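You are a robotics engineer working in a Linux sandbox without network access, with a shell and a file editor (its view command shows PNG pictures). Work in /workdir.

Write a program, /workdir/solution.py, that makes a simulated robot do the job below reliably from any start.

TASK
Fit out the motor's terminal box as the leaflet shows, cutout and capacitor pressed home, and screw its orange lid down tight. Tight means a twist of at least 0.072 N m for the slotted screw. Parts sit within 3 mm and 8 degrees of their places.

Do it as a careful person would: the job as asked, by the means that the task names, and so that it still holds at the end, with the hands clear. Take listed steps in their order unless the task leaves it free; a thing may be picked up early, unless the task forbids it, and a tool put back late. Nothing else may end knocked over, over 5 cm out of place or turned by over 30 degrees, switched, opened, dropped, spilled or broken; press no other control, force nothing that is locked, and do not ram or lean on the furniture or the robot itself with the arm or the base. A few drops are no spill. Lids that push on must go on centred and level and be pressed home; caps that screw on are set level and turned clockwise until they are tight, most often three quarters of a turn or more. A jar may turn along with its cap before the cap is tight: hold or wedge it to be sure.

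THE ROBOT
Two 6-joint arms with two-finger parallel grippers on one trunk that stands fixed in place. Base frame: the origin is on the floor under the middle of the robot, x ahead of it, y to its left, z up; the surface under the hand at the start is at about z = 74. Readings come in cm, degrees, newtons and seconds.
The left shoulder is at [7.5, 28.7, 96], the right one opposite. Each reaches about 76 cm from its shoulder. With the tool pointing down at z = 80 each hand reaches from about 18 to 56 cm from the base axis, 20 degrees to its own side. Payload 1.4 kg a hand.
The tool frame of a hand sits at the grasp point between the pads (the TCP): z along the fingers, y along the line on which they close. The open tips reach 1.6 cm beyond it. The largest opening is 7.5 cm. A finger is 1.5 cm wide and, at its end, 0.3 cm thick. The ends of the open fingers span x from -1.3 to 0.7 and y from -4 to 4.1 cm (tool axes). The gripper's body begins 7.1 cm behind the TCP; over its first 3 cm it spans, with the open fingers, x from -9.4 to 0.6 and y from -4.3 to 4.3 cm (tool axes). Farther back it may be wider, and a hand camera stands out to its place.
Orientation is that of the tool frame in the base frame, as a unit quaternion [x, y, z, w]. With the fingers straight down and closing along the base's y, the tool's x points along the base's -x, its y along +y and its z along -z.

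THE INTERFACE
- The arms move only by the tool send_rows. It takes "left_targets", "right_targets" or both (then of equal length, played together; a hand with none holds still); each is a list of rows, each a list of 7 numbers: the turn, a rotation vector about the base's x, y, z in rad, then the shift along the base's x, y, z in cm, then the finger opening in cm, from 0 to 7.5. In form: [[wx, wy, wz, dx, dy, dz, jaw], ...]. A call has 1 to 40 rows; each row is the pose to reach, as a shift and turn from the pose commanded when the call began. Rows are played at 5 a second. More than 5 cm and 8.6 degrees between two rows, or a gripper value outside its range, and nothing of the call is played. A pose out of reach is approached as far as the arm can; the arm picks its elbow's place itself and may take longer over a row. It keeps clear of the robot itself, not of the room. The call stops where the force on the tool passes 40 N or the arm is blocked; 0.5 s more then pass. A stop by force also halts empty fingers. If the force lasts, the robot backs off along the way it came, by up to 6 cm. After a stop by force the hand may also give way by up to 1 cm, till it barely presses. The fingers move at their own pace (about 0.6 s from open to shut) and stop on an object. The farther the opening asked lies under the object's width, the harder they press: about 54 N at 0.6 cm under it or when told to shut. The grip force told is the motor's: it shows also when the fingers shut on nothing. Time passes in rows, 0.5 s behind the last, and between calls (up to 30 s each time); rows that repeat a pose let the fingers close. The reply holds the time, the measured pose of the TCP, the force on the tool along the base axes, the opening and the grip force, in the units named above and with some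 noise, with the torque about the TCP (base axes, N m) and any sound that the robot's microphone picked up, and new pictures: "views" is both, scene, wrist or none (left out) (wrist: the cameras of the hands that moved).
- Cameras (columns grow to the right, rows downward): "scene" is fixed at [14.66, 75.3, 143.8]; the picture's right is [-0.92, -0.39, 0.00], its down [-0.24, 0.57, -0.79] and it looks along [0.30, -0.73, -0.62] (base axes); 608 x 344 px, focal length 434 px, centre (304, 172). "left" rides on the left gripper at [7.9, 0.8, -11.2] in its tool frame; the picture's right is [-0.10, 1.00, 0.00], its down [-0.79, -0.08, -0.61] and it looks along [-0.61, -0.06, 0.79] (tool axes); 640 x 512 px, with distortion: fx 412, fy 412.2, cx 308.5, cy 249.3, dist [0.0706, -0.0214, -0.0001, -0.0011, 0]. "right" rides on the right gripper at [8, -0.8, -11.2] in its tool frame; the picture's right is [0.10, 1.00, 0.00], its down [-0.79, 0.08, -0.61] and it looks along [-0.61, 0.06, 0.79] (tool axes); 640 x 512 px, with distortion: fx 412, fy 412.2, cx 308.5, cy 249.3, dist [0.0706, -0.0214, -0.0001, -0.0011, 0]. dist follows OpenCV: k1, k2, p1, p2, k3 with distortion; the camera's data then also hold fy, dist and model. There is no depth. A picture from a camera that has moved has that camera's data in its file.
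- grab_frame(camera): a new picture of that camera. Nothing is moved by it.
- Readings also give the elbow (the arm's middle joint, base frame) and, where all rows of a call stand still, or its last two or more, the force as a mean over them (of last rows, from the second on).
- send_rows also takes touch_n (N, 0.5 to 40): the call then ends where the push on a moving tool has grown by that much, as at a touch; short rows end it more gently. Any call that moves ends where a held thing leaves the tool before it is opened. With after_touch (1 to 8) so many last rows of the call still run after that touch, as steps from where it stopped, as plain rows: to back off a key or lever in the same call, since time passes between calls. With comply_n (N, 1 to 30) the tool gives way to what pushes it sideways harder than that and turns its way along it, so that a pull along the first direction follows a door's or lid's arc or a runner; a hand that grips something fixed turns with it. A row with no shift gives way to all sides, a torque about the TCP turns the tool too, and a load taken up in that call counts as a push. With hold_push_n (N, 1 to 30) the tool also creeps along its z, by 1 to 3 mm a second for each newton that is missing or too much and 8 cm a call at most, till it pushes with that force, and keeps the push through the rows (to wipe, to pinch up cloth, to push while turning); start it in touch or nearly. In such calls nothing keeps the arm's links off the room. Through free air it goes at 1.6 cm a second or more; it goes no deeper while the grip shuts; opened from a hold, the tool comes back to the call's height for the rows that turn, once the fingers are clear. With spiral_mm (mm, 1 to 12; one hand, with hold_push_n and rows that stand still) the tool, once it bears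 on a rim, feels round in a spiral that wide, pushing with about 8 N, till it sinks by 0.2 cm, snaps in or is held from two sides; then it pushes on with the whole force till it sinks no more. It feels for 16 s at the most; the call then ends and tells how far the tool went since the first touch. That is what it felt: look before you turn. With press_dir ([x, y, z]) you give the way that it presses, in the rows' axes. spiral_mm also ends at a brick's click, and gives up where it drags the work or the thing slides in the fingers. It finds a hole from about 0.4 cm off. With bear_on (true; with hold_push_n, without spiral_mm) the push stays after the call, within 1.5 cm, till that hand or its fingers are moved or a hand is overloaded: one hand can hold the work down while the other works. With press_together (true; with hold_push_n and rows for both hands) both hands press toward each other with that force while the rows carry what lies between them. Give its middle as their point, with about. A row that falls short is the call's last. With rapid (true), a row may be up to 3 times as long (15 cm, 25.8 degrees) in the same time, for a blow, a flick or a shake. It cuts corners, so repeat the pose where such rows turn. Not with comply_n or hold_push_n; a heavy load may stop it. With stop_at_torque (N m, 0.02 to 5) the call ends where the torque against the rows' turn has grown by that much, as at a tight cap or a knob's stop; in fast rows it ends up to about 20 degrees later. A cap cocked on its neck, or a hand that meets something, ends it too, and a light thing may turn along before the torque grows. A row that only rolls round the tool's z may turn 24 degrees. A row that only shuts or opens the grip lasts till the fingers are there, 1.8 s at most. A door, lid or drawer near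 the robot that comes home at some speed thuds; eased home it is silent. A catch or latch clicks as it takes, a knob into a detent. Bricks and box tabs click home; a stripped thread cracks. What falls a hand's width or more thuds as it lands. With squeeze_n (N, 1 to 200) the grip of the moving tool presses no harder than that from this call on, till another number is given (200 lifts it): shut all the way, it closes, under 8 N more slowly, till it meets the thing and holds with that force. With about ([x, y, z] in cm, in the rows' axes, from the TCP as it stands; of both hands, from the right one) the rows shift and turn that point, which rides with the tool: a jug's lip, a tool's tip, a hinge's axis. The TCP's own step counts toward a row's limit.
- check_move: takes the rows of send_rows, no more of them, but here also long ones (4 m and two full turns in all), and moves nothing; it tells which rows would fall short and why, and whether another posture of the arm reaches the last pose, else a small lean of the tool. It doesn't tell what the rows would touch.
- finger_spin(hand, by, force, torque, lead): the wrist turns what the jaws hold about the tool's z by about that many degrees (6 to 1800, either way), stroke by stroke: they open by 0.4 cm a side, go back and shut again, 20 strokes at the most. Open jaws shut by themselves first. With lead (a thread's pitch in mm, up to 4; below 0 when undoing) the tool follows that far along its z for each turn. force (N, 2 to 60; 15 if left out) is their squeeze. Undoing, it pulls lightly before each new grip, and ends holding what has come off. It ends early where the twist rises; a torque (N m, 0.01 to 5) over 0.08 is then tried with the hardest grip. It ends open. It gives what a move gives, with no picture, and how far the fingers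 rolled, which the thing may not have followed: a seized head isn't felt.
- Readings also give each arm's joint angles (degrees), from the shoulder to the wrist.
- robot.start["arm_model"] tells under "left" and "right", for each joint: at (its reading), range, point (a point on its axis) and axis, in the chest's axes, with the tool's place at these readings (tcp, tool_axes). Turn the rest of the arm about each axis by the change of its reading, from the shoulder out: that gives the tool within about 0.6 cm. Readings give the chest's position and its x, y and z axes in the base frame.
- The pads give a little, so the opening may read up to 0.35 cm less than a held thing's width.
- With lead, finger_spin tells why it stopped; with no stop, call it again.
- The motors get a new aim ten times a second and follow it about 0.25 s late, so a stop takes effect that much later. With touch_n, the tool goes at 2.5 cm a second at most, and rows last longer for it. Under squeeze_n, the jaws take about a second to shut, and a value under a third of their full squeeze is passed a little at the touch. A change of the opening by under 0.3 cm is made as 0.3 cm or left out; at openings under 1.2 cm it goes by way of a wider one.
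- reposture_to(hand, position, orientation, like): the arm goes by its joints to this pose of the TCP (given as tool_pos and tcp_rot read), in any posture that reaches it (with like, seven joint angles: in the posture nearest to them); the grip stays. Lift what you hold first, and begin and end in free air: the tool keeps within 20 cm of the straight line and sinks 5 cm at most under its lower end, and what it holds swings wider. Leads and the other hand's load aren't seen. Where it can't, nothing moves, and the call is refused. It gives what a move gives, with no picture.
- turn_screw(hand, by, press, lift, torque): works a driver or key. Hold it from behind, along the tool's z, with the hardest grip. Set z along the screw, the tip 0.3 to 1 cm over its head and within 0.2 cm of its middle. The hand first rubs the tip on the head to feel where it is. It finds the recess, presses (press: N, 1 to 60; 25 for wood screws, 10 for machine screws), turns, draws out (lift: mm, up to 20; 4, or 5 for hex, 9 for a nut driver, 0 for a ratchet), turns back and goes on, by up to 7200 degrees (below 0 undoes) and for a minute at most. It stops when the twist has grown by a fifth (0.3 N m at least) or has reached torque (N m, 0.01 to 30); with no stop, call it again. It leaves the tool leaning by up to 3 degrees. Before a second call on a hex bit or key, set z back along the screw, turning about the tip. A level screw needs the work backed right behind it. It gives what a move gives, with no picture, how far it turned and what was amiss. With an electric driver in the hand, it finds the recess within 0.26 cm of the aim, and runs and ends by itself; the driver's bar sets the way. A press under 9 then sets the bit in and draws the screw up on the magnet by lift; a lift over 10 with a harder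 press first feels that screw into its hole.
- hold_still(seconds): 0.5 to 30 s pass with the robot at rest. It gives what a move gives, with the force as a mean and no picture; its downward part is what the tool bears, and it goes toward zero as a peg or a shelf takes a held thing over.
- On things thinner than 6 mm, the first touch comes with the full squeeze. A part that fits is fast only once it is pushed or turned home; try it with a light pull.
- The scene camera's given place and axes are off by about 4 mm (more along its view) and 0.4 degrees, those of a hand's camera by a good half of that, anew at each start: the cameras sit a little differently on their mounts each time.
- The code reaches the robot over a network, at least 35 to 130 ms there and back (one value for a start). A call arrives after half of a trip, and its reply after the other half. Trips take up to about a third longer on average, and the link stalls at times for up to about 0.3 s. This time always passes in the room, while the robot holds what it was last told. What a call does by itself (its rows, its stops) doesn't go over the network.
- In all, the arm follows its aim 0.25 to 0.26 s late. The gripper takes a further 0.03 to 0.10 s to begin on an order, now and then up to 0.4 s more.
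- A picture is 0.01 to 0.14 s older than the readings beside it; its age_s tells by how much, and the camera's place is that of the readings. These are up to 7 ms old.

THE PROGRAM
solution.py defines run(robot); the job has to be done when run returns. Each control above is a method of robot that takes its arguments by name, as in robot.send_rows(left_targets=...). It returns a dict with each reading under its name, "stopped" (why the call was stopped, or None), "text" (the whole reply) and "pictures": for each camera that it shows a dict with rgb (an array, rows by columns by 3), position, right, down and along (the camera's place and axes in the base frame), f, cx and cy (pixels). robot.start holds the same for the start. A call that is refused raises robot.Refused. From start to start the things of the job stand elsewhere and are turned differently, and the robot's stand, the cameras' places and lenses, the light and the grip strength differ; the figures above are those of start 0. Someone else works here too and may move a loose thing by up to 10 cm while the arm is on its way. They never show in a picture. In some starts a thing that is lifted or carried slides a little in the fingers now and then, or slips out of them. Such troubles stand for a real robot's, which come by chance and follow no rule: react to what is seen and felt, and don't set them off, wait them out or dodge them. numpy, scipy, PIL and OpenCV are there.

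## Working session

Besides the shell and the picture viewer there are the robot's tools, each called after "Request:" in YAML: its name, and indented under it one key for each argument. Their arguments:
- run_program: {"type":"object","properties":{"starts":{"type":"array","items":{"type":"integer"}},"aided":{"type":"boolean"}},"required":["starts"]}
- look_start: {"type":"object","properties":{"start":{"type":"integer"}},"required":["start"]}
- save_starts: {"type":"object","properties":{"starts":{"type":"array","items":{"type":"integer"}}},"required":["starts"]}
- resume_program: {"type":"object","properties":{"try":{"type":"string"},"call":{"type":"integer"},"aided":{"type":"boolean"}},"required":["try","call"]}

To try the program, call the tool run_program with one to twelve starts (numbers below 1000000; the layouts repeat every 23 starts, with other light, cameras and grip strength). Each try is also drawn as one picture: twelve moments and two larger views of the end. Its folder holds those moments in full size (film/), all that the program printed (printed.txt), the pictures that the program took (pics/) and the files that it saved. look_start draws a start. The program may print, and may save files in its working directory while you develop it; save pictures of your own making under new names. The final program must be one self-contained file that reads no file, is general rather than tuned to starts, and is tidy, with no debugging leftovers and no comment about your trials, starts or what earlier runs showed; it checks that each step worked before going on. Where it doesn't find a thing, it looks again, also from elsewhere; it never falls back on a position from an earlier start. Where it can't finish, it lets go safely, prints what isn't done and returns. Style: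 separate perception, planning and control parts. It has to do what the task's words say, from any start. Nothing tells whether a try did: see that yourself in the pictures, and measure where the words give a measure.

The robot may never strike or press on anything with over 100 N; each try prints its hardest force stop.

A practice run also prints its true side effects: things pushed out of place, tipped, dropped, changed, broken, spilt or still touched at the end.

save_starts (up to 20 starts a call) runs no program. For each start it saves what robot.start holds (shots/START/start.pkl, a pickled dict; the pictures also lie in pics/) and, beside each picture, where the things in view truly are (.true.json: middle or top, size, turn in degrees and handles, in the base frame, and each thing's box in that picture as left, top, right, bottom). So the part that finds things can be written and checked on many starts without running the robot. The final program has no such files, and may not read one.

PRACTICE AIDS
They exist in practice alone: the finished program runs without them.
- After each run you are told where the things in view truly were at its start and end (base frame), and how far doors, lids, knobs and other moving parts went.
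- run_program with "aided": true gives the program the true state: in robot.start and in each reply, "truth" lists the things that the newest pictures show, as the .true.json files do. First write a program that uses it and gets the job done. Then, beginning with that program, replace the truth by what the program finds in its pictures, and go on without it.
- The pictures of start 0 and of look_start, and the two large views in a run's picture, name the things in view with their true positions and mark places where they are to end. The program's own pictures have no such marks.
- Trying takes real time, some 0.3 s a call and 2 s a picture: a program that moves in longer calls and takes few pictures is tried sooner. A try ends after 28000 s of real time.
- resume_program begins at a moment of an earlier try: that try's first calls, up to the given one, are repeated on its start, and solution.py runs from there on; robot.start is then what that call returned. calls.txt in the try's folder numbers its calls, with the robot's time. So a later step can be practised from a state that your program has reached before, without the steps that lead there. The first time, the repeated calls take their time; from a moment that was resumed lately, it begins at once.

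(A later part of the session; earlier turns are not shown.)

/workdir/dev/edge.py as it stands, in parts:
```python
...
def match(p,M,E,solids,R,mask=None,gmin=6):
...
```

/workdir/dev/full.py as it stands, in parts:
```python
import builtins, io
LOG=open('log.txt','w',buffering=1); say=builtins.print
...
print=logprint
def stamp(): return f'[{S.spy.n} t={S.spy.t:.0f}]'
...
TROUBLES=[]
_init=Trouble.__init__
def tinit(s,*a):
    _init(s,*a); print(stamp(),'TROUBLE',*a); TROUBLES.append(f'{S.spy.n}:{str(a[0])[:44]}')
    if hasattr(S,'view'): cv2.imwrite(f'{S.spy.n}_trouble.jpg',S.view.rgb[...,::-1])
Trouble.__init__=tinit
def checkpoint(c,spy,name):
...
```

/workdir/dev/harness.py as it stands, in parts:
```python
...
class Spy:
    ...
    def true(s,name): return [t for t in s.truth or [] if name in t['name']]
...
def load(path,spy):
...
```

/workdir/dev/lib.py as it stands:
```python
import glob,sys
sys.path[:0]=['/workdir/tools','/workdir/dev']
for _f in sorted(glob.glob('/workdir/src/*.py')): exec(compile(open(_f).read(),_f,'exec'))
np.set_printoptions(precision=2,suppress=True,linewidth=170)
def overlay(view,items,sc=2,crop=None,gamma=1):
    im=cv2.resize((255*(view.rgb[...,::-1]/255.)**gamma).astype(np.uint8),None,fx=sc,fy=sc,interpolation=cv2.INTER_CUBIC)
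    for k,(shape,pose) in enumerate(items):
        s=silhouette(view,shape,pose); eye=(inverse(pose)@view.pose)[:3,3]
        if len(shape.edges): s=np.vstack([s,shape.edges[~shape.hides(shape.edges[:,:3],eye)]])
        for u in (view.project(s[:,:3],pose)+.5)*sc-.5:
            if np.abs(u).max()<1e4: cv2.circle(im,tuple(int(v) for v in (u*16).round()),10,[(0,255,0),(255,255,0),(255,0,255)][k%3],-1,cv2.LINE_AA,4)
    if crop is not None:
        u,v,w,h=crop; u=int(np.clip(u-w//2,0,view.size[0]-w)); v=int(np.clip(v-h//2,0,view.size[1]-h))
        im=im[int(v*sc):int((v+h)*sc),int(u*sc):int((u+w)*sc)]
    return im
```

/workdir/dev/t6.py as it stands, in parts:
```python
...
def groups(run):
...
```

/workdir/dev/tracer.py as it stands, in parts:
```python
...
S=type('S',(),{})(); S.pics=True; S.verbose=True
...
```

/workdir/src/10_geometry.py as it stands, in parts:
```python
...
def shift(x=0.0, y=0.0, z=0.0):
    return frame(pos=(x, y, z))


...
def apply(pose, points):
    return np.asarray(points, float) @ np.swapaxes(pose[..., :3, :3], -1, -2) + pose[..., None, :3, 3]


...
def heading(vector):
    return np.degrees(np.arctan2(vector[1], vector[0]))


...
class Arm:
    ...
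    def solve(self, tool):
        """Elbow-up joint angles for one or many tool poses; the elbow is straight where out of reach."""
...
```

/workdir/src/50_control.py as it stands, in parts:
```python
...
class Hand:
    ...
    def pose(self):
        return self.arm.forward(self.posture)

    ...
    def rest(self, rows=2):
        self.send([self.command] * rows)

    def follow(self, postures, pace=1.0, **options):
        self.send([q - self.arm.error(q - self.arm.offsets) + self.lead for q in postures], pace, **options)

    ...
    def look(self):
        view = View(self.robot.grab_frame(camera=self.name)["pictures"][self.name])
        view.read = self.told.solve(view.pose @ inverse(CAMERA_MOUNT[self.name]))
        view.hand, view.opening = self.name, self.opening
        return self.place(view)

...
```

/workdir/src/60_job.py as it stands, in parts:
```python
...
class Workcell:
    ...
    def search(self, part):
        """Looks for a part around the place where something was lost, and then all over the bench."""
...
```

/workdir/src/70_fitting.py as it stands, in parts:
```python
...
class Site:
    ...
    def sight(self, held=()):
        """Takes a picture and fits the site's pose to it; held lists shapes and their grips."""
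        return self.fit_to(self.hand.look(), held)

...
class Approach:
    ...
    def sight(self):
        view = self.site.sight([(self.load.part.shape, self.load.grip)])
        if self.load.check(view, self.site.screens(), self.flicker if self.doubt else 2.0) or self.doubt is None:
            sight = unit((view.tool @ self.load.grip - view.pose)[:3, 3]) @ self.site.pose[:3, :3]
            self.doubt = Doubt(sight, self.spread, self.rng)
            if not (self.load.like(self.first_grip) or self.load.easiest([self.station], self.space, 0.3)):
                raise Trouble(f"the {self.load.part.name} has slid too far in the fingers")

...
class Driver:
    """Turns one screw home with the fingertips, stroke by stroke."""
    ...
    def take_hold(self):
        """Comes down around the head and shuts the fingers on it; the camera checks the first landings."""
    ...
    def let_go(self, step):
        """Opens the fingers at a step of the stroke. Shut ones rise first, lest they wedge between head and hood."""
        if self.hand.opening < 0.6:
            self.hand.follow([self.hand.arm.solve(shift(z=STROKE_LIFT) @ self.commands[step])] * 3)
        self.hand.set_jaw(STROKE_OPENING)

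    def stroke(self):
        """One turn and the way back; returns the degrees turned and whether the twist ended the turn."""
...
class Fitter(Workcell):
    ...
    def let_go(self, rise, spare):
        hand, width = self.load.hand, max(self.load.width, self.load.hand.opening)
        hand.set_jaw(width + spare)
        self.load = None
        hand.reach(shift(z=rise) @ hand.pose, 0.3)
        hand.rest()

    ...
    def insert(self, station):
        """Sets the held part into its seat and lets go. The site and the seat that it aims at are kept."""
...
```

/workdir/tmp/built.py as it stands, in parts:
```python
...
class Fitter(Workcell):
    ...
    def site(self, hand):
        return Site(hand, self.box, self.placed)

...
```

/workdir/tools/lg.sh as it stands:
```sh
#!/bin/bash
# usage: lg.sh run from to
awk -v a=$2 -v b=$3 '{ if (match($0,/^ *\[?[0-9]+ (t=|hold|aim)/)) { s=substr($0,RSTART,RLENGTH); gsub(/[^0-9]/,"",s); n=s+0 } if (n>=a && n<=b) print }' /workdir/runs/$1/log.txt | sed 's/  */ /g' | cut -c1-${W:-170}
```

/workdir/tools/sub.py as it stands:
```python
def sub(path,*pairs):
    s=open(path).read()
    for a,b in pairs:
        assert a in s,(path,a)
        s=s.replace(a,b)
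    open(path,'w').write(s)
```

```bash
cd /workdir && cat > tools/tightstats.py <<'E'
import re,sys,glob
for p in sorted(glob.glob(f'/workdir/runs/{sys.argv[1]}_*/log.txt')):
    t=open(p).read()
    for seg in t.split('===== tighten')[1:]:
        hand=re.search(r"STROKES \('(\w+)', (\d+), (-?\d+)",seg)
        rows=re.findall(r"hold \[(.*?)\] ([\d.]+) [\d.]+(.*?) -> \(([\d.]+), (\w+)\) \[(.*?)\]\n",seg,re.S)
        out=[]
        for miss,op,mid,turned,tight,tr in rows:
            out.append((('T' if 'torque' in mid else 'L' if 'left the' in mid else '?' if 'stopped' in mid else ''),int(float(turned))))
        k=next((i for i,o in enumerate(out) if o[0]),len(out))
        print(p.split('/')[-2][-3:],hand.groups() if hand else None,len(out),'sum',sum(o[1] for o in out[:k]),' '.join(f'{a}{b}' for a,b in out[k:])[:110])
E
python tools/tightstats.py 086
```

```text
173 ('right', '165', '-45') 16 sum 2080 T140 T15 T20
173 ('left', '45', '-45') 57 sum 2200 T15 T15
173 ('left', '170', '-40') 16 sum 2145 T50 T25 T5
173 ('right', '50', '-50') 50 sum 2160 T30 T35
174 ('right', '165', '-45') 16 sum 2080 T135 T15 T10
174 ('left', '45', '-45') 56 sum 2160 T30 T30
174 ('left', '175', '-40') 15 sum 2040 T55 T15 T5
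174 ('right', '55', '-54') 47 sum 2250 T40 T10
175 ('right', '185', '-45') 14 sum 1980 T170 T35 T0
175 ('right', '130', '-4') 20 sum 2250 T5 T5
175 ('right', '110', '-45') 23 sum 2205 T25 T15
175 ('right', '120', '0') 21 sum 2070 T55 T5 T10
176 ('right', '165', '-45') 16 sum 2080 T135 T15 T5
176 ('left', '45', '-45') 57 sum 2200 T25 T5
176 ('left', '170', '-40') 16 sum 2145 T60 T30 T5
176 ('right', '45', '-45') 57 sum 2200 T10 T10
177 ('right', '180', '-40') 15 sum 1750 L0 175 T80 T30 T10
177 ('right', '140', '0') 18 sum 2160 T10 T5
177 ('right', '110', '-45') 28 sum 2205 L0 L0 T20 L0 T70 T5 T5
177 ('right', '115', '0') 22 sum 2200 T5 T10
178 ('right', '170', '-45') 15 sum 2145 T40 T10
178 ('left', '45', '-45') 55 sum 2120 T40 T0
178 ('left', '165', '-45') 16 sum 2080 T140 T15 T15
178 ('right', '50', '-45') 50 sum 2160 T15 T5
179 ('left', '150', '-45') 17 sum 2175 T5 T5
179 ('left', '130', '-4') 20 sum 2250 T10 T10
179 ('left', '165', '-45') 16 sum 2240 T20 T15
179 ('left', '130', '-4') 20 sum 2125 T115 T30 T30
181 ('right', '160', '-45') 16 sum 2170 T40 T5
181 ('left', '45', '-45') 56 sum 2160 T35 T20
181 ('left', '175', '-40') 15 sum 2040 T70 T30 T0
181 ('right', '55', '-50') 48 sum 2300 T10 T10
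182 ('right', '160', '-45') 18 sum 2170 T35 T45 T5 T5
182 ('left', '45', '-45') 57 sum 2200 T25 T20
182 ('left', '180', '-40') 14 sum 2100 T25 T20
182 ('right', '50', '-50') 50 sum 2160 T20 T15
183 ('right', '190', '-40') 14 sum 2220 T15 T20
183 ('right', '130', '-4') 20 sum 2125 T85 T30 T5
183 ('right', '120', '-45') 24 sum 2070 T85 T0 T35 L0 T0 T5
183 ('right', '125', '0') 20 sum 2160 T25 T5
184 ('right', '140', '-45') 19 sum 2160 T45 T5 T0
184 ('left', '50', '-19') 50 sum 2160 T10 T5
184 ('left', '180', '-45') 36 sum 2100 T75 T35 L0 T40 L0 T45 L0 L0 L0 L0 T5 L0 L0 L0 L0 L0 T5 L0 L0 T0 L0 L0 T5 T5
184 ('right', '50', '-50') 49 sum 2115 T40 T5
```

```bash
cd /workdir && W=190 tools/lg.sh 086_start173 1440 1476 | grep -v TROUBLE | cut -c1-150; W=190 tools/lg.sh 086_start177 1110 1175 | grep -v TROUBLE | cut -c1-150; grep -rn "twist\|N m" runs/086_start173/printed.txt | head; ls runs/086_start173 | grep -v jpg
```

```text
 1443 hold [0.16 0.03 0.12] 0.78 0.76 -> (45.0, False) [(-0.1, -102), (-0.1, -154), (-0.1, -165), (-0.1, -81)]
 1449 hold [0.12 0.15 0.17] 0.75 0.77 [1450 t=3100.8] stopped in row 8 (right hand): the torque grew by the amount asked; the commanded pose is now th
 -> (30.0, True) [(-0.1, -102), (-0.1, 26), (-0.1, -164), (-0.1, -80)]
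 1458 hold [ 0.1 -0.06 0.1 ] 0.75 0.73 [1459 t=3117.6] stopped in row 9 (right hand): the torque grew by the amount asked; the commanded pose is now t
 -> (35.0, True) [(-0.1, -102), (-0.1, -6), (-0.1, -164), (-0.1, -80)]
[1468 t=3133] head None [(-4.3, -5.5, -0.1, 0, -102.0), (4.3, -5.5, -0.1, 0, -10.0), (4.3, 5.5, -0.1, 0, -164.0), (-4.3, 5.5, -0.1, 0, -80.0)]
[1470 t=3139] head None [(-4.3, -5.5, -0.1, 0, -102.0), (4.3, -5.5, -0.1, 0, -10.0), (4.3, 5.5, -0.1, 0, -164.0), (-4.3, 5.5, -0.1, 0, -80.0)]
[1472 t=3142] head 0.01812560337734226 [(-4.3, -5.5, -0.1, 0, -102.0), (4.3, -5.5, -0.1, 0, -10.0), (4.3, 5.5, -0.1, 0, -164.0), (-4.3, 5.5, -0.1, 0, 
CHECKPOINT s13 call 1472 t=3141.8
 1116 hold [ 0.13 -0.08 0.16] 0.73 0.91 -> (105.0, False) [(-0.1, -160), (-0.1, 39)]
 1123 hold [ 0.02 -0.07 0.15] 0.73 0.91 [1124 t=2326.3] stopped in row 14 (right hand): the held thing left the tool; the commanded pose is now the me
 -> (0.0, False) [(-0.1, -160), (-0.1, 39)]
 1133 hold [ 0.01 -0.11 0.19] 0.73 0.89 [1134 t=2344.2] stopped in row 7 (right hand): the held thing left the tool; the commanded pose is now the mea
 -> (0.0, False) [(-0.1, -160), (-0.1, -108)]
 1141 hold [0.12 0. 0.14] 0.73 0.89 [1142 t=2356.4] stopped in row 5 (right hand): the torque grew by the amount asked; the commanded pose is now the 
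 -> (20.0, True) [(-0.1, -160), (-0.1, -80)]
 1148 hold [ 0.09 -0.06 0.17] 0.7 0.89 [1149 t=2366.7] stopped in row 5 (right hand): the held thing left the tool; the commanded pose is now the meas
 -> (0.0, False) [(-0.1, -160), (-0.1, -101)]
 1156 hold [0.03 0.05 0.17] 0.7 0.89 [1157 t=2382.7] stopped in row 15 (right hand): the torque grew by the amount asked; the commanded pose is now th
 -> (70.0, False) [(-0.1, -160), (-0.1, -39)]
 1163 hold [ 0.04 -0.13 0.18] 0.73 0.89 [1164 t=2393.9] stopped in row 3 (right hand): the torque grew by the amount asked; the commanded pose is now 
 -> (5.0, True) [(-0.1, -160), (-0.1, -109)]
 1170 hold [-0.04 -0.15 0.18] 0.78 0.90 [1171 t=2402.3] stopped in row 3 (right hand): the torque grew by the amount asked; the commanded pose is now 
 -> (5.0, True) [(-0.1, -160), (-0.1, -107)]
calls.txt
film
film.png
log.txt
pics
printed.txt
records.pkl
s1.ck
s10.ck
s11.ck
s12.ck
s13.ck
s2.ck
s3.ck
s4.ck
s5.ck
s6.ck
s7.ck
s8.ck
s9.ck
solution.py
spy.pkl
survey.ck
```

```bash
cd /workdir/dev && cat > t50.py <<'E'
from harness import *
import sys
for run in sys.argv[1:]:
    L=pickle.load(open(f'/workdir/runs/{run}/spy.pkl','rb')); out=[]; free=[]
    for n,k,kw,q,tag in L:
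        if 'stop_at_torque' in kw:
            h='left' if 'left_targets' in kw else 'right'
            tz=q[h+'_wrist_torque'][2]
            if q['stopped']:
                if free: out.append(f'| free {np.median(free):.2f}±{np.std(free):.2f}'); free=[]
                out.append(f"{'T' if 'torque' in q['stopped'] else 'L'}{tz:.2f}")
            else: free.append(tz)
    print(run[-3:],' '.join(out)[:330])
E
python t50.py 086_start17{3,4,5,6,7,8,9} 086_start18{1,2,3,4}
```

```text
173 | free 0.02±0.03 T0.01 T0.02 T0.00 | free 0.01±0.02 T0.02 T-0.04 | free 0.02±0.04 T-0.01 T0.02 T-0.02 | free 0.02±0.03 T-0.08 T-0.03
174 | free 0.03±0.03 T0.02 T-0.03 T0.04 | free 0.02±0.02 T0.03 T0.02 | free 0.03±0.03 T-0.03 T-0.05 T0.01 | free 0.03±0.02 T-0.01 T-0.03
175 | free 0.04±0.03 T-0.03 T-0.03 T0.01 | free 0.03±0.03 T-0.08 T-0.11 | free 0.03±0.02 T0.04 T-0.03 | free 0.03±0.03 T0.07 T-0.04 T-0.02
176 | free 0.04±0.03 T-0.03 T0.03 T0.03 | free 0.02±0.03 T-0.01 T-0.01 | free 0.04±0.02 T0.01 T0.00 T-0.01 | free 0.03±0.02 T0.02 T0.01
177 | free 0.03±0.02 L0.06 | free 0.04±0.02 T-0.02 T-0.01 T0.00 | free 0.03±0.03 T-0.03 T-0.02 | free 0.02±0.02 L-0.01 L-0.02 T-0.02 L0.04 T-0.03 T-0.03 T-0.12 | free 0.03±0.02 T-0.03 T-0.01
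178 | free 0.03±0.03 T-0.03 T-0.03 | free 0.01±0.02 T0.01 T-0.02 | free 0.02±0.02 T-0.03 T0.04 T0.01 | free 0.03±0.03 T-0.02 T-0.02
179 | free 0.02±0.03 T0.02 T-0.01 | free 0.02±0.02 T-0.02 T0.01 | free 0.02±0.02 T0.00 T-0.03 | free 0.03±0.03 T-0.03 T-0.01 T0.00
181 | free 0.03±0.03 T-0.04 T-0.02 | free 0.01±0.02 T-0.12 T-0.04 | free 0.04±0.03 T0.01 T-0.03 T0.00 | free 0.03±0.02 T-0.05 T0.01
182 | free 0.02±0.03 T-0.01 T0.01 T0.00 T-0.03 | free 0.02±0.03 T0.07 T-0.01 | free 0.04±0.03 T0.01 T0.04 | free 0.03±0.02 T0.01 T0.02
183 | free 0.03±0.03 T-0.03 T-0.04 | free 0.02±0.02 T0.00 T-0.13 T0.02 | free 0.03±0.02 T-0.04 T-0.03 T0.06 L0.05 T0.00 T-0.08 | free 0.03±0.03 T-0.03 T-0.03
184 | free 0.02±0.02 T-0.01 T0.04 T-0.04 | free 0.02±0.02 T0.01 T-0.01 | free 0.01±0.03 T0.00 T-0.03 L0.04 T0.00 L-0.03 T0.02 L-0.01 L0.04 L0.05 L0.02 T0.04 L0.02 L0.01 L0.02 L0.01 L0.03 T-0.01 L0.03 L-0.01 T-0.03 L-0.03 L0.06 T0.04 T0.01 | free 0.02±0.02 T0.00 T-0.04
```

```bash
cd /workdir && cat > dev/short.py <<'E'
from full import *
_tighten=Driver.tighten
MEASURE=[1]
def measure(self):
    hand=self.hand; self.take_hold(); postures=hand.arm.solve(shift(z=-self.press)@self.commands); out=[]
    def state():
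        hand.rest(4); t=hand.reply[hand.name+'_wrist_torque'][2]; hand.look()
        p=apply(hand.pose,[TIP_Z*Z])[0]; s=sorted(S.spy.true('slotted'),key=lambda s:np.linalg.norm(np.array(s['centre'])-p))
        out.append((t,s and s[0]['yaw'],round(heading(hand.pose[:3,1]))))
    k=0
    try:
        state()
        for k in range(1,6):
            hand.follow([postures[k]]); state()
            if out[-1][0]>0.2: break
    except Stopped: pass
    say('twist',out); self.let_go(k); hand.follow(hand.arm.solve(shift(z=STROKE_LIFT)@self.commands[[k,k]]))
def few(self, degrees):
    if MEASURE and len(self.tools)>25:
        MEASURE.pop(); r=_tighten(self,degrees); measure(self); return r
    self.site.sight(); self.commands = self.site.pose @ self.tools
    for _ in range(3): self.stroke()
    return True
Driver.tighten=few
_hh=lib.head_height
lib.head_height=lambda *a:(_hh(*a),0.0)[1]
Spy.cap=2900
E
python - <<'E'
import sys; sys.path.insert(0,'tools')
from sub import sub
sub('dev/full.py',("_init(s,*a); print(stamp(),'TROUBLE',*a); TROUBLES.append(f'{S.spy.n}:{str(a[0])[:44]}')","_init(s,*a); print(stamp(),'TROUBLE',*a)\n    if 'torque gr' in str(a[0]): return\n    TROUBLES.append(f'{S.spy.n}:'+re.sub('stopped in row . ','',str(a[0]))[4:40])"),("import builtins, io","import builtins, io, re"))
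E
for n in 177 181; do W=200 tools/lg.sh 086_start$n 0 900 | grep -v " aim \| bear \|again\|heard\|lid off\|seated\|CHECK\|hold\|grip change\|Trying" | sed -n '/set screw 1/,/tighten/p' | cut -c1-150; done
```

```text
[325 t=538] ===== set screw 1
[328 t=544] PLAN screw [ 27. -46.29] rest 0 score 0.79 right stop [42.74 -0.72] lean 4 cost 13.3 true ([26.9, -46.3, 74.3], 80, 164.0)
 tips [ 0.09 -0.01 1.15] lv+0,13/+0,14
picked screw right w0.88 lean 4/4 cost 13.3 [ 0.06 -0. 1.29] [ 0.12 -0.03 1.22] 0.76
[346 t=585] put down [42.85 -0.69]
[350 t=589] PLAN screw [42.68 -0.57] rest 0 score 1.00 right final lean -39 cost 9.3 true ([43.6, -1.0, 74.3], 80, -85.0)
 tips [ 0.34 -0.05 1.15] lv+0,36/+0,34
 tips [ 0.06 -0.07 1.37] lv+0,35/+0,36
[362 t=616] TROUBLE the fingers did not close on the screw as they should
[367 t=622] PLAN screw [43.13 -0.56] rest 0 score 1.00 right final lean -39 cost 10.8 true ([43.7, -0.8, 74.3], 80, -83.0)
 tips [ 0.68 -0.24 0.88] lv+0,33/+0,31
 tips [ 0.17 -0.07 1.3 ] lv+0,38/+0,35
picked screw right w0.88 lean -39/40 cost 10.8 [ 0.04 -0. 1.38] [ 0.13 -0.03 1.26] 0.76
 [483 t=799.5] stopped in row 7 (right hand): the held thing left the tool; the commanded pose is now the measured one
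[484 t=800] TROUBLE stopped in row 7 (right hand): the held thing left the tool; the commanded pose is now the measured one
[490 t=807] ===== set screw 2
[492 t=811] PLAN screw [ 26.6 -17.58] rest 0 score 0.75 right stop [ 36.74 -10.72] lean 0 cost 13.3 true ([27.2, -18.2, 74.3], 80, -10.0)
 tips [ 0.11 -0.22 1.09] lv+0,24/+0,24
 tips [-0.25 -0.09 1.06] lv+0,28/+0,29
picked screw right w0.88 lean 0/0 cost 13.3 [-0.26 -0. 1.28] [-0.26 0.03 1.02] 0.76
[511 t=852] put down [ 36.85 -10.78]
[515 t=859] PLAN screw [ 36.61 -10.65] rest 0 score 1.00 right final lean -39 cost 9.3 true ([37.6, -10.5, 74.3], 80, 88.0)
 tips [ 0.48 -0.11 0.99] lv+0,29/+0,31
 tips [ 0.27 -0.05 1.15] lv+0,33/+0,36
 tips [0.25 0.01 1.17] lv+0,34/+0,37
 tips [ 0.24 -0.15 1.18] lv+0,34/+0,36
[531 t=891] TROUBLE the fingers did not close on the screw as they should
[537 t=900] PLAN screw [ 36.82 -10.43] rest 0 score 1.00 right final lean -39 cost 10.8 true ([37.6, -10.4, 74.3], 80, 86.0)
 tips [ 0.27 -0.06 1.2 ] lv+0,34/+0,33
picked screw right w0.88 lean -39/40 cost 10.8 [ 0.04 -0. 1.38] [ 0.17 -0.01 1.2 ] 0.76
[569 t=952] ===== set screw 3
[575 t=966] PLAN screw [ 45.26 -41.07] rest 0 score 0.70 right stop [41.74 -6.72] lean 10 cost 13.7 true ([45.9, -40.5, 74.3], 80, 84.0)
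 tips [-0.11 0.21 1.21] lv-0,06/-0,04
 tips [-0.33 -0.1 1.17] lv+0,01/+0,03
[588 t=996] TROUBLE the fingers did not close on the screw as they should
[595 t=1010] PLAN screw [ 45.11 -40.63] rest 0 score 0.70 right stop [41.74 -6.72] lean 10 cost 15.5 true ([45.8, -40.2, 74.3], 80, 77.0)
 tips [-0.36 0.06 1.18] lv-0,03/-0,03
picked screw right w0.88 lean 10/10 cost 15.5 [-0.26 -0. 1.25] [-0.37 -0.01 1.18] 0.76
[614 t=1049] put down [41.65 -6.76]
[618 t=1053] PLAN screw [41.88 -6.79] rest 0 score 1.00 right final lean -39 cost 9.3 true ([42.5, -6.6, 74.3], 80, 85.0)
 tips [0.11 0.01 1.3 ] lv+0,34/+0,35
 tips [ 0.22 -0.16 1.25] lv+0,36/+0,35
picked screw right w0.88 lean -39/40 cost 9.3 [ 0.04 -0. 1.38] [ 0.16 -0.01 1.29] 0.76
[654 t=1115] ===== set screw 4
[658 t=1121] PLAN screw [ 47.52 -43.87] rest 0 score 0.68 right final lean -44 cost 9.9 true ([48.3, -43.4, 74.4], 79, 15.0)
 tips [-0.02 -0. 1.46] lv+0,15/+0,16
 tips [ 0.58 -0.13 0.87] lv+0,16/+0,17
 tips [-0.03 -0.15 1.49] lv+0,19/+0,19
 tips [ 0.17 -0.15 1.29] lv+0,18/+0,19
picked screw right w0.88 lean -44/35 cost 9.9 [ 0.06 -0. 1.39] [ 0.21 -0. 1.34] 0.76
[695 t=1183] ===== tighten the screw in hole 1
[416 t=768] ===== set screw 1
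[419 t=776] PLAN screw [38.15 -5.14] rest 0 score 0.85 left final lean -39 cost 9.3 true ([38.6, -5.2, 74.3], 80, -112.0)
 tips [-0.13 -0.03 1.58] lv+0,05/-0,00
 tips [ 0.13 -0.01 1.32] lv+0,03/+0,02
picked screw left w0.88 lean -39/40 cost 9.3 [ 0.04 -0. 1.38] [ 0.09 -0.02 1.38] 0.77
[451 t=830] TROUBLE the fingertips meet the lid before the screw is in
[462 t=848] put down [38.82 10.73]
[467 t=858] PLAN screw [38.58 10.53] rest 0 score 1.00 left final lean -39 cost 9.3 true ([39.2, 10.7, 74.3], 80, -89.0)
 tips [-0.06 -0. 1.52] lv-0,06/-0,09
picked screw left w0.88 lean -39/40 cost 9.3 [ 0.04 -0. 1.38] [-0.05 -0.01 1.59] 0.77
[498 t=910] ===== set screw 2
[502 t=916] PLAN screw [33.31 -4.68] rest 0 score 0.84 right stop [30.41 -5.01] lean -5 cost 13.9 true ([33.1, -4.2, 74.4], 79, 161.0)
 tips [ 0.49 -0.18 1.09] lv+0,01/-0,01
 tips [ 0. -0.12 1.13] lv+0,07/+0,06
picked screw right w0.88 lean -5/-5 cost 13.9 [ 0.06 -0. 1.26] [-0.01 -0.04 1.07] 0.77
[526 t=967] put down [30.66 -5.13]
[530 t=971] PLAN screw [30.39 -5.12] rest 0 score 1.00 left final lean -39 cost 9.3 true ([30.8, -6.0, 74.3], 80, -112.0)
 tips [-0.5 -0.03 1.87] lv+0,07/+0,03
 tips [0.08 0.06 1.41] lv+0,08/+0,03
 tips [-0.13 0. 1.56] lv+0,07/+0,04
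picked screw left w0.88 lean -39/40 cost 9.3 [ 0.04 -0. 1.38] [-0.04 -0. 1.65] 0.77
[567 t=1039] ===== set screw 3
[573 t=1054] PLAN screw [ 52.25 -15.74] rest 0 score 0.79 right stop [ 36.41 -31.01] lean -4 cost 16.5 true ([52.9, -15.9, 74.4], 79, -14.0)
 tips [ 0.12 -0.02 1.12] lv+0,01/-0,01
 tips [-0.37 -0.14 1.15] lv-0,00/-0,00
picked screw right w0.88 lean -4/-4 cost 16.5 [-0.26 -0. 1.29] [-0.38 -0.02 1.08] 0.77
[594 t=1089] put down [ 36.49 -31.04]
[598 t=1095] PLAN screw [ 36.35 -30.73] rest 0 score 1.00 right final lean -39 cost 12.2 true ([37.1, -30.8, 74.3], 80, 55.0)
 tips [-0.09 0.03 1.49] lv-0,10/-0,10
 tips [ 0.03 -0.01 1.38] lv-0,11/-0,10
picked screw right w0.88 lean -39/40 cost 12.2 [ 0.04 -0. 1.38] [ 0.06 -0. 1.32] 0.77
[637 t=1153] ===== set screw 4
[643 t=1168] PLAN screw [35.08 16.2 ] rest 0 score 0.78 left final lean 39 cost 15.8 true ([35.5, 16.4, 74.3], 80, 128.0)
 tips [-0.28 -0.09 1.59] lv+0,05/+0,01
[656 t=1199] TROUBLE the fingers did not close on the screw as they should
[661 t=1205] PLAN screw [35.31 15.64] rest 0 score 0.78 left final lean 39 cost 17.4 true ([35.6, 16.4, 74.3], 80, 130.0)
 tips [-0.31 -0.03 1.55] lv+0,07/+0,03
 tips [-0.38 0.05 1.47] lv+0,09/+0,06
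picked screw left w0.88 lean 39/-40 cost 17.4 [ 0.01 -0. 1.38] [-0.37 0.03 1.45] 0.77
[694 t=1254] TROUBLE the fingertips meet the lid before the screw is in
[705 t=1271] put down [34.68 14.17]
[709 t=1275] PLAN screw [34.69 14.25] rest 0 score 1.00 left final lean 39 cost 15.8 true ([34.8, 15.1, 74.3], 80, 146.0)
 tips [-0.27 -0.13 1.56] lv+0,06/+0,04
[718 t=1288] TROUBLE the fingers did not close on the screw as they should
[723 t=1293] PLAN screw [34.76 14.22] rest 0 score 1.00 left final lean 39 cost 17.4 true ([34.8, 15.1, 74.3], 80, 148.0)
 tips [-0.37 -0.06 1.5 ] lv+0,13/+0,09
picked screw left w0.88 lean 39/-40 cost 17.4 [ 0.01 -0. 1.38] [-0.36 0.01 1.46] 0.77
[756 t=1344] ===== tighten the screw in hole 1
```

```bash
cd /workdir && W=130 tools/lg.sh 086_start177 380 490 | sed 's/site //; s/part //' | awk 'NR<22 || NR>36'
```

```text
 382 aim [ 0.11 -0.04 -0.06] off [-0.01 0.17 2.9 ] 1.00 1.00 [0.11 1.25] (-4.4, -5.3, 2.2, 2, -142.0)
 384 aim [ 0.11 -0.04 -0.06] off [-0.05 0.15 2.46] 1.00 1.00 [0.1 1.24] (-4.4, -5.3, 1.7, 2, -142.0)
 386 aim [ 0.11 -0.04 -0.06] off [-0.19 -0.49 2.2 ] 1.00 0.84 [0.14 1.27] (-4.6, -5.9, 1.5, 2, -142.0)
 388 aim [ 0.11 -0.04 -0.06] off [-0.3 -0.55 2.02] 0.99 0.84 [0.15 1.28] (-4.6, -6.1, 1.3, 3, -142.0)
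 390 aim [-0.04 0.06 0.5 ] off [0.11 0.07 2.56] 1.00 0.97 [0.11 1.25] (-4.2, -5.4, 1.8, 2, -142.0)
 392 aim [-0.04 0.06 0.5 ] off [-0.08 0.05 1.4 ] 1.00 0.85 [0.11 1.25] (-4.4, -5.4, 0.7, 2, -142.0)
 394 aim [-0.04 0.06 0.5 ] off [-0.01 0.08 1.11] 1.00 0.81 [0.15 1.28] (-4.3, -5.5, 0.4, 0, -145.0)
 396 aim [-0.03 0.04 0.4 ] off [-0.03 0.12 1.13] 1.00 0.83 [0.16 1.28] (-4.3, -5.5, 0.4, 0, -147.0)
 398 aim [-0.03 0.04 0.4 ] off [-0.01 0.11 1.11] 1.00 0.86 [0.16 1.28] (-4.3, -5.5, 0.4, 0, -147.0)
 400 aim [-0.03 0.04 0.4 ] off [-0.03 0.1 1.1 ] 0.99 0.88 [0.16 1.28] (-4.3, -5.5, 0.4, 0, -147.0)
 402 aim [-0.03 0.04 0.4 ] off [-0.03 0.1 1.09] 0.99 0.88 [0.16 1.28] (-4.3, -5.5, 0.4, 0, -147.0)
 404 aim [ 0.01 -0.04 0.06] off [0. 0.1 1.1] 1.00 0.83 [0.16 1.28] (-4.3, -5.5, 0.4, 0, -149.0)
 406 aim [ 0.01 -0.04 0.06] off [-0.02 0.11 1.11] 0.99 0.83 [0.17 1.29] (-4.3, -5.5, 0.4, 0, -149.0)
 408 aim [ 0.01 -0.05 0.03] off [-0.03 0.12 1.1 ] 1.00 0.83 [0.16 1.28] (-4.3, -5.5, 0.4, 0, -149.0)
 410 aim [ 0.01 -0.05 0.03] off [-0.01 0.1 1.1 ] 0.99 0.81 [0.22 1.32] (-4.3, -5.5, 0.4, 0, -149.0)
 412 aim [ 0.01 -0.06 0.03] off [-0.01 0.11 1.1 ] 1.00 0.83 [0.16 1.28] (-4.3, -5.5, 0.4, 0, -150.0)
 414 aim [ 0.01 -0.06 0.03] off [-0.02 0.09 1.12] 0.99 0.79 [0.17 1.29] (-4.3, -5.5, 0.4, 0, -149.0)
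 416 aim [ 0.01 -0.06 0.03] off [-0.03 0.09 1.13] 1.00 0.88 [0.16 1.28] (-4.3, -5.5, 0.4, 0, -149.0)
 418 aim [ 0.01 -0.06 0.03] off [0. 0.07 1.12] 0.99 0.83 [0.16 1.28] (-4.3, -5.5, 0.4, 0, -149.0)
 420 aim [ 0.01 -0.07 0.04] off [0.01 0.11 1.12] 1.00 0.83 [0.18 1.29] (-4.3, -5.5, 0.4, 0, -149.0)
 422 aim [ 0.01 -0.07 0.04] off [0.04 0.09 1.08] 0.99 0.83 [0.17 1.29] (-4.3, -5.5, 0.4, 0, -149.0)
 454 aim [-0.01 -0.06 0.06] off [-0.08 0.16 1.16] 0.99 0.86 [0.21 1.32] (-4.3, -5.5, 0.4, 0, -145.0)
 456 aim [-0.01 -0.06 0.06] off [-0.12 0.18 1.18] 0.99 0.86 [0.22 1.32] (-4.3, -5.5, 0.4, 0, -145.0)
 458 aim [-0.01 -0.06 0.06] off [-0.08 0.18 1.17] 1.00 0.82 [0.21 1.32] (-4.3, -5.5, 0.4, 0, -146.0)
 460 aim [-0.01 -0.06 0.06] off [-0.09 0.18 1.2 ] 1.00 0.77 [0.21 1.31] (-4.3, -5.5, 0.4, 0, -145.0)
 462 aim [-0.01 -0.06 0.06] off [-0.08 0.18 1.19] 0.99 0.82 [0.21 1.31] (-4.3, -5.5, 0.4, 0, -145.0)
 464 aim [-0.01 -0.05 0.06] off [-0.09 0.19 1.21] 1.00 0.77 [0.22 1.32] (-4.3, -5.5, 0.4, 0, -145.0)
 466 aim [-0.01 -0.05 0.06] off [-0.04 0.15 1.22] 0.99 0.82 [0.2 1.31] (-4.3, -5.5, 0.4, 0, -145.0)
 468 aim [-0.01 -0.05 0.07] off [-0.06 0.17 1.22] 0.99 0.86 [0.2 1.31] (-4.3, -5.5, 0.4, 0, -145.0)
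 470 aim [-0.01 -0.05 0.07] off [-0.06 0.15 1.21] 1.00 0.86 [0.19 1.3 ] (-4.3, -5.5, 0.4, 0, -145.0)
 472 aim [-0.01 -0.05 0.07] off [-0.07 0.17 1.25] 1.00 0.91 [0.19 1.3 ] (-4.3, -5.5, 0.4, 0, -144.0)
 474 aim [-0.01 -0.05 0.07] off [-0.02 0.15 1.24] 0.99 0.82 [0.17 1.29] (-4.3, -5.5, 0.4, 0, -145.0)
 476 aim [-0.02 -0.05 0.08] off [-0.05 0.16 1.24] 1.00 0.82 [0.18 1.29] (-4.3, -5.5, 0.4, 0, -145.0)
 478 aim [-0.02 -0.05 0.08] off [-0.01 0.11 1.24] 0.99 0.86 [0.15 1.28] (-4.3, -5.5, 0.4, 0, -145.0)
 480 aim [-0.02 -0.05 0.09] off [-0.02 0.16 1.25] 0.99 0.82 [0.15 1.28] (-4.3, -5.5, 0.4, 0, -145.0)
 482 aim [-0.02 -0.05 0.09] off [-0.01 0.15 1.23] 0.99 0.77 [0.18 1.29] (-4.3, -5.5, 0.4, 0, -145.0)
 [483 t=799.5] stopped in row 7 (right hand): the held thing left the tool; the commanded pose is now the measured one
[484 t=800] TROUBLE stopped in row 7 (right hand): the held thing left the tool; the commanded pose is now the measured one
Trying again: stopped in row 7 (right hand): the held thing left the tool; the commanded pose is now the measured one.
[490 t=807] seated [ 0.22 0.6 0.29 0.04 -0.05 -0.09] [(-4.2, -5.6, 0.4, 0, -143.0)]
CHECKPOINT s6 call 490 t=807.2
[490 t=807] ===== set screw 2
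```

```bash
cd /workdir && cat > tools/zerr.py <<'E'
import re,sys,glob,numpy as np
base={'terminal block':-1.45,'thermal cutout':-1.05,'grommet':-1.0,'screw':-0.16,'capacitor':-0.4}
for p in sorted(glob.glob(f'/workdir/runs/{sys.argv[1]}_*/log.txt')):
    out=[]
    for seg in open(p).read().split('\npicked ')[1:]:
        m=re.match(r'(.*?) (left|right) w\S+ lean (-?\d+)/(-?\d+)',seg)
        rows=re.findall(r'off \[(.*?)\] site.*?\] \((\S+), (\S+), (\S+),',seg)
        if m[1] in base and len(rows)>1:
            e=np.median([float(r[0].split()[2])-float(r[3])+base[m[1]] for r in rows])
            out.append(f'{m[1][-5:]}:{m[2][0]}{m[4]} {e:+.2f}({len(rows)})')
    print(p.split('/')[-2][-3:],' '.join(out))
E
python tools/zerr.py 086
```

```text
173 block:l-15 -0.02(5) utout:l-30 +0.16(4) citor:r-32 +0.03(4) ommet:r-35 -0.04(8) screw:r40 +0.13(7) screw:l40 +0.08(11) screw:r40 +0.22(8) screw:l-40 +0.06(10)
174 block:l-15 -0.03(4) utout:l-35 +0.12(5) citor:l-23 +0.03(4) ommet:l-35 -0.14(5) screw:r40 +0.13(9) screw:l40 -0.09(7) screw:r40 +0.30(10) screw:l-45 -0.01(9) screw:l-40 +0.06(7)
175 block:r0 -0.01(5) utout:r0 +0.08(5) citor:r-10 -0.06(4) ommet:r-15 -0.08(5) screw:r40 +0.36(51) screw:r40 +0.27(7) screw:r40 +0.31(12) screw:r40 +0.05(9)
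176 block:l-25 -0.03(5) utout:l-25 +0.12(13) citor:l-23 +0.02(4) ommet:r-20 -0.10(4) screw:l40 -0.02(13) screw:r40 +0.35(10) screw:r40 -0.05(11) screw:l40 +0.08(9) screw:l-40 -0.01(8)
177 block:r20 -0.04(6) utout:r-15 +0.07(10) citor:r-10 -0.01(4) ommet:r15 -0.13(5) screw:r40 +0.60(51) screw:r40 +0.51(8) screw:r40 +0.28(9) screw:r35 +0.20(7)
178 block:l-20 -0.08(6) utout:l-40 +0.12(15) citor:l-27 +0.02(4) ommet:r-15 -0.03(4) screw:r40 +0.18(13) screw:r40 +0.28(7) screw:r40 +0.27(8) screw:l-40 +0.01(18)
179 block:l-10 +0.01(5) utout:l-5 +0.07(4) citor:l-10 -0.03(4) ommet:l-30 -0.05(5) screw:l40 +0.16(10) screw:l40 +0.11(7) screw:l40 +0.17(7) screw:l40 +0.17(7) screw:l35 +0.37(7)
180 block:l-35 +0.11(4) block:l-35 +0.12(5) utout:l-30 +0.09(5) citor:l-32 -0.09(4) ommet:r-35 -0.32(45) ommet:r-35 -0.31(41) ommet:r-35 -0.36(45) ommet:r-35 +0.15(2)
181 block:l-10 -0.07(4) utout:l-20 +0.10(13) citor:l-23 +0.03(4) ommet:r-25 -0.06(4) screw:l40 -0.14(9) screw:l40 -0.02(7) screw:l40 -0.28(7) screw:r40 +0.36(10) screw:l-40 +0.07(10) screw:l-40 +0.07(7)
182 block:l-5 -0.14(5) utout:l-15 +0.18(5) citor:l-25 +0.01(4) ommet:r-25 -0.13(4) screw:l40 +0.01(9) screw:l40 -0.03(7) screw:l40 +0.08(7) screw:r40 +0.23(12) screw:l-40 +0.05(10)
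183 block:r0 -0.01(5) utout:r0 +0.20(4) citor:r-30 -0.03(5) ommet:r-10 -0.08(5) screw:r40 +0.43(7) screw:r35 +0.33(7) screw:r40 +0.06(7) screw:r40 +0.03(7)
184 block:l-5 -0.03(6) utout:l-10 +0.10(4) citor:l-20 +0.05(4) ommet:l-20 -0.07(4) screw:l40 +0.20(7) screw:l40 -0.00(13) screw:l40 +0.05(7) screw:l40 -0.04(7) screw:l-40 -0.02(8)
```

```bash
cd /workdir && W=130 tools/lg.sh 086_start175 440 570 | sed 's/site //; s/part //' | awk 'NR<24 || NR>52'; W=130 tools/lg.sh 086_start178 650 720 | sed 's/site //; s/part //' | head -30
```

```text
[442 t=797] lid_on_box [ 0.06 -0.54 0.59 -0.12 0. 0.14] [(-0.0, 0.1, 1.3, 0, 0.0)]
CHECKPOINT s5 call 442 t=797.0
[442 t=797] ===== set screw 1
[446 t=809] PLAN screw [ 46.84 -43.14] rest 0 score 0.84 right final lean -39 cost 9.3 true ([47.1, -42.2, 74.4], 79, 73.0)
 again [-0.17 -0.16 -0.13 0.13]
 tips [-0.15 0.04 1.55] lv+0,06/+0,05
 tips [0.06 0.05 1.35] lv+0,05/+0,06
picked screw right w0.88 lean -39/40 cost 9.3 [ 0.04 -0. 1.38] [ 0.02 -0. 1.34] 0.77
 grip change [-0. 0. -0.] [-0.02 -0. -0.04] goal
 462 aim [ 0.03 0. -0.03] off [-0.24 0.24 3.3 ] 1.00 0.89 [0.1 1.39] (-4.4, -5.1, 2.8, 2, 49.0)
 464 aim [ 0.03 0. -0.03] off [-0.23 0.14 2.39] 0.98 0.92 [0.09 1.39] (-4.3, -5.2, 1.9, 1, 49.0)
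 466 aim [ 0.03 0. -0.03] off [-0.25 -0.62 2.17] 0.99 0.95 [0.01 1.33] (-4.4, -6.0, 1.6, 1, 49.0)
 468 aim [ 0.03 0. -0.03] off [-0.68 -0.07 1.82] 0.97 0.82 [0.09 1.39] (-4.7, -5.5, 1.3, 2, 48.0)
 470 aim [ 0.02 -0.04 0.33] off [ 0.13 -0.2 2.38] 0.94 0.92 [0.01 1.33] (-4.0, -5.6, 1.9, 1, 49.0)
 472 aim [ 0.02 -0.04 0.33] off [-0.21 -0.04 1.3 ] 0.90 0.89 [0.01 1.33] (-4.3, -5.4, 0.7, 1, 49.0)
 474 aim [ 0.02 -0.04 0.33] off [-0.13 -0.12 0.84] 0.96 0.93 [-0.04 1.3 ] (-4.3, -5.5, 0.4, 0, 40.0)
 476 aim [ 0.02 -0.04 0.33] off [-0.11 -0.15 0.84] 0.96 0.93 [-0.04 1.3 ] (-4.2, -5.4, 0.4, 0, 38.0)
 478 aim [ 0.02 -0.04 0.33] off [-0.12 -0.14 0.86] 0.96 0.89 [-0.04 1.3 ] (-4.2, -5.4, 0.4, 0, 37.0)
 480 aim [ 0.02 -0.04 0.33] off [-0.12 -0.14 0.85] 0.95 0.86 [-0.04 1.3 ] (-4.2, -5.4, 0.4, 0, 36.0)
 482 aim [ 0.02 -0.04 0.33] off [-0.08 -0.13 0.88] 0.96 0.89 [-0.04 1.3 ] (-4.3, -5.5, 0.4, 0, 32.0)
 484 aim [ 0.02 -0.04 0.33] off [-0.09 -0.14 0.87] 0.96 0.89 [-0.03 1.3 ] (-4.3, -5.5, 0.4, 0, 31.0)
 486 aim [ 0.02 -0.04 0.33] off [-0.05 -0.09 0.85] 0.96 0.93 [-0.03 1.3 ] (-4.3, -5.5, 0.4, 0, 31.0)
 488 aim [-0. 0.04 -0.2 ] off [-0.14 -0.15 0.89] 0.95 0.87 [-0.03 1.31] (-4.3, -5.5, 0.4, 0, 33.0)
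 548 aim [ 0. 0. -0.1] off [-0.16 -0.14 0.98] 0.95 0.88 [0.09 1.38] (-4.2, -5.4, 0.4, 0, 31.0)
 550 aim [ 0. 0. -0.1] off [-0.17 -0.1 0.98] 0.96 0.92 [0.1 1.39] (-4.2, -5.4, 0.4, 0, 30.0)
 552 aim [ 0. 0. -0.1] off [-0.16 -0.12 1. ] 0.97 0.92 [0.11 1.4 ] (-4.2, -5.4, 0.4, 0, 31.0)
 554 aim [ 0. 0. -0.1] off [-0.17 -0.1 1.02] 0.96 0.96 [0.11 1.4 ] (-4.2, -5.4, 0.4, 0, 32.0)
 556 aim [-0. 0. -0.09] off [-0.13 -0.15 1.02] 0.97 0.83 [0.07 1.37] (-4.2, -5.4, 0.4, 0, 36.0)
 558 aim [-0. 0. -0.09] off [-0.15 -0.14 1.02] 0.96 0.85 [0.07 1.37] (-4.2, -5.4, 0.4, 0, 35.0)
 560 aim [-0.01 0. -0.08] off [-0.11 -0.18 1.04] 0.96 0.91 [0.08 1.38] (-4.2, -5.4, 0.4, 0, 36.0)
 562 aim [-0.01 0. -0.08] off [-0.11 -0.16 1.07] 0.96 0.91 [0.08 1.38] (-4.2, -5.4, 0.4, 0, 36.0)
 [563 t=993.4] stopped in row 6 (right hand): the held thing left the tool; the commanded pose is now the measured one
[564 t=994] TROUBLE stopped in row 6 (right hand): the held thing left the tool; the commanded pose is now the measured one
Trying again: stopped in row 6 (right hand): the held thing left the tool; the commanded pose is now the measured one.
[570 t=1001] seated [ 0.18 1.27 -0.2 -0. 0.13 -0.01] [(-4.4, -5.4, 0.4, 0, 39.0)]
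CHECKPOINT s6 call 570 t=1001.3
[570 t=1001] ===== set screw 2
 650 aim [-0. 0.02 0. ] off [0.1 0.09 1.06] 0.89 0.94 [-0.28 1.51] (4.4, 5.4, 0.8, 1, -176.0)
 652 aim [-0. 0.02 0. ] off [0.12 0.03 1.06] 0.90 0.96 [-0.28 1.51] (4.4, 5.4, 0.8, 1, -176.0)
 654 aim [-0.02 0.01 -0. ] off [-0.01 0.18 0.64] 0.86 0.94 [-0.27 1.52] (4.3, 5.5, 0.4, 0, -176.0)
 656 aim [-0.02 0.01 -0. ] off [0.04 0.11 0.63] 0.84 0.88 [-0.27 1.51] (4.3, 5.5, 0.4, 0, -176.0)
[664 t=1161] seated [-1.28 0.45 -0.32 0.1 0.1 -0.01] [(4.3, 5.5, 0.4, 0, -176.0), (4.3, -5.5, 0.4, 0, 17.0), (-4.3, -5.5, 0.4, 0, 
CHECKPOINT s9 call 664 t=1161.1
[664 t=1161] ===== tighten the screw in hole 1
[664 t=1161] STROKES ('right', 170, -45)
 673 hold [ 0.1 -0.03 0.1 ] 0.78 0.84 -> (165.0, False) [(0.4, -176), (0.4, 17), (0.4, -107)]
 681 hold [0.05 0.11 0.11] 0.78 0.81 -> (165.0, False) [(0.4, -176), (0.4, 17), (0.3, 89)]
 688 hold [ 0.09 -0.03 0.12] 0.78 0.81 -> (165.0, False) [(0.4, -176), (0.4, 17), (0.3, 89)]
 695 hold [0.08 0.01 0.06] 0.78 0.81 -> (165.0, False) [(0.4, -176), (0.4, 17), (0.3, 89)]
 702 hold [0.09 0.05 0.1 ] 0.78 0.81 -> (165.0, False) [(0.4, -176), (0.4, 17), (0.3, 89)]
 709 hold [0.07 0.04 0.1 ] 0.78 0.81 -> (165.0, False) [(0.4, -176), (0.4, 17), (0.3, 89)]
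 716 hold [ 0.1 -0.02 0.09] 0.78 0.81 -> (165.0, False) [(0.4, -176), (0.4, 17), (0.3, 89)]
```

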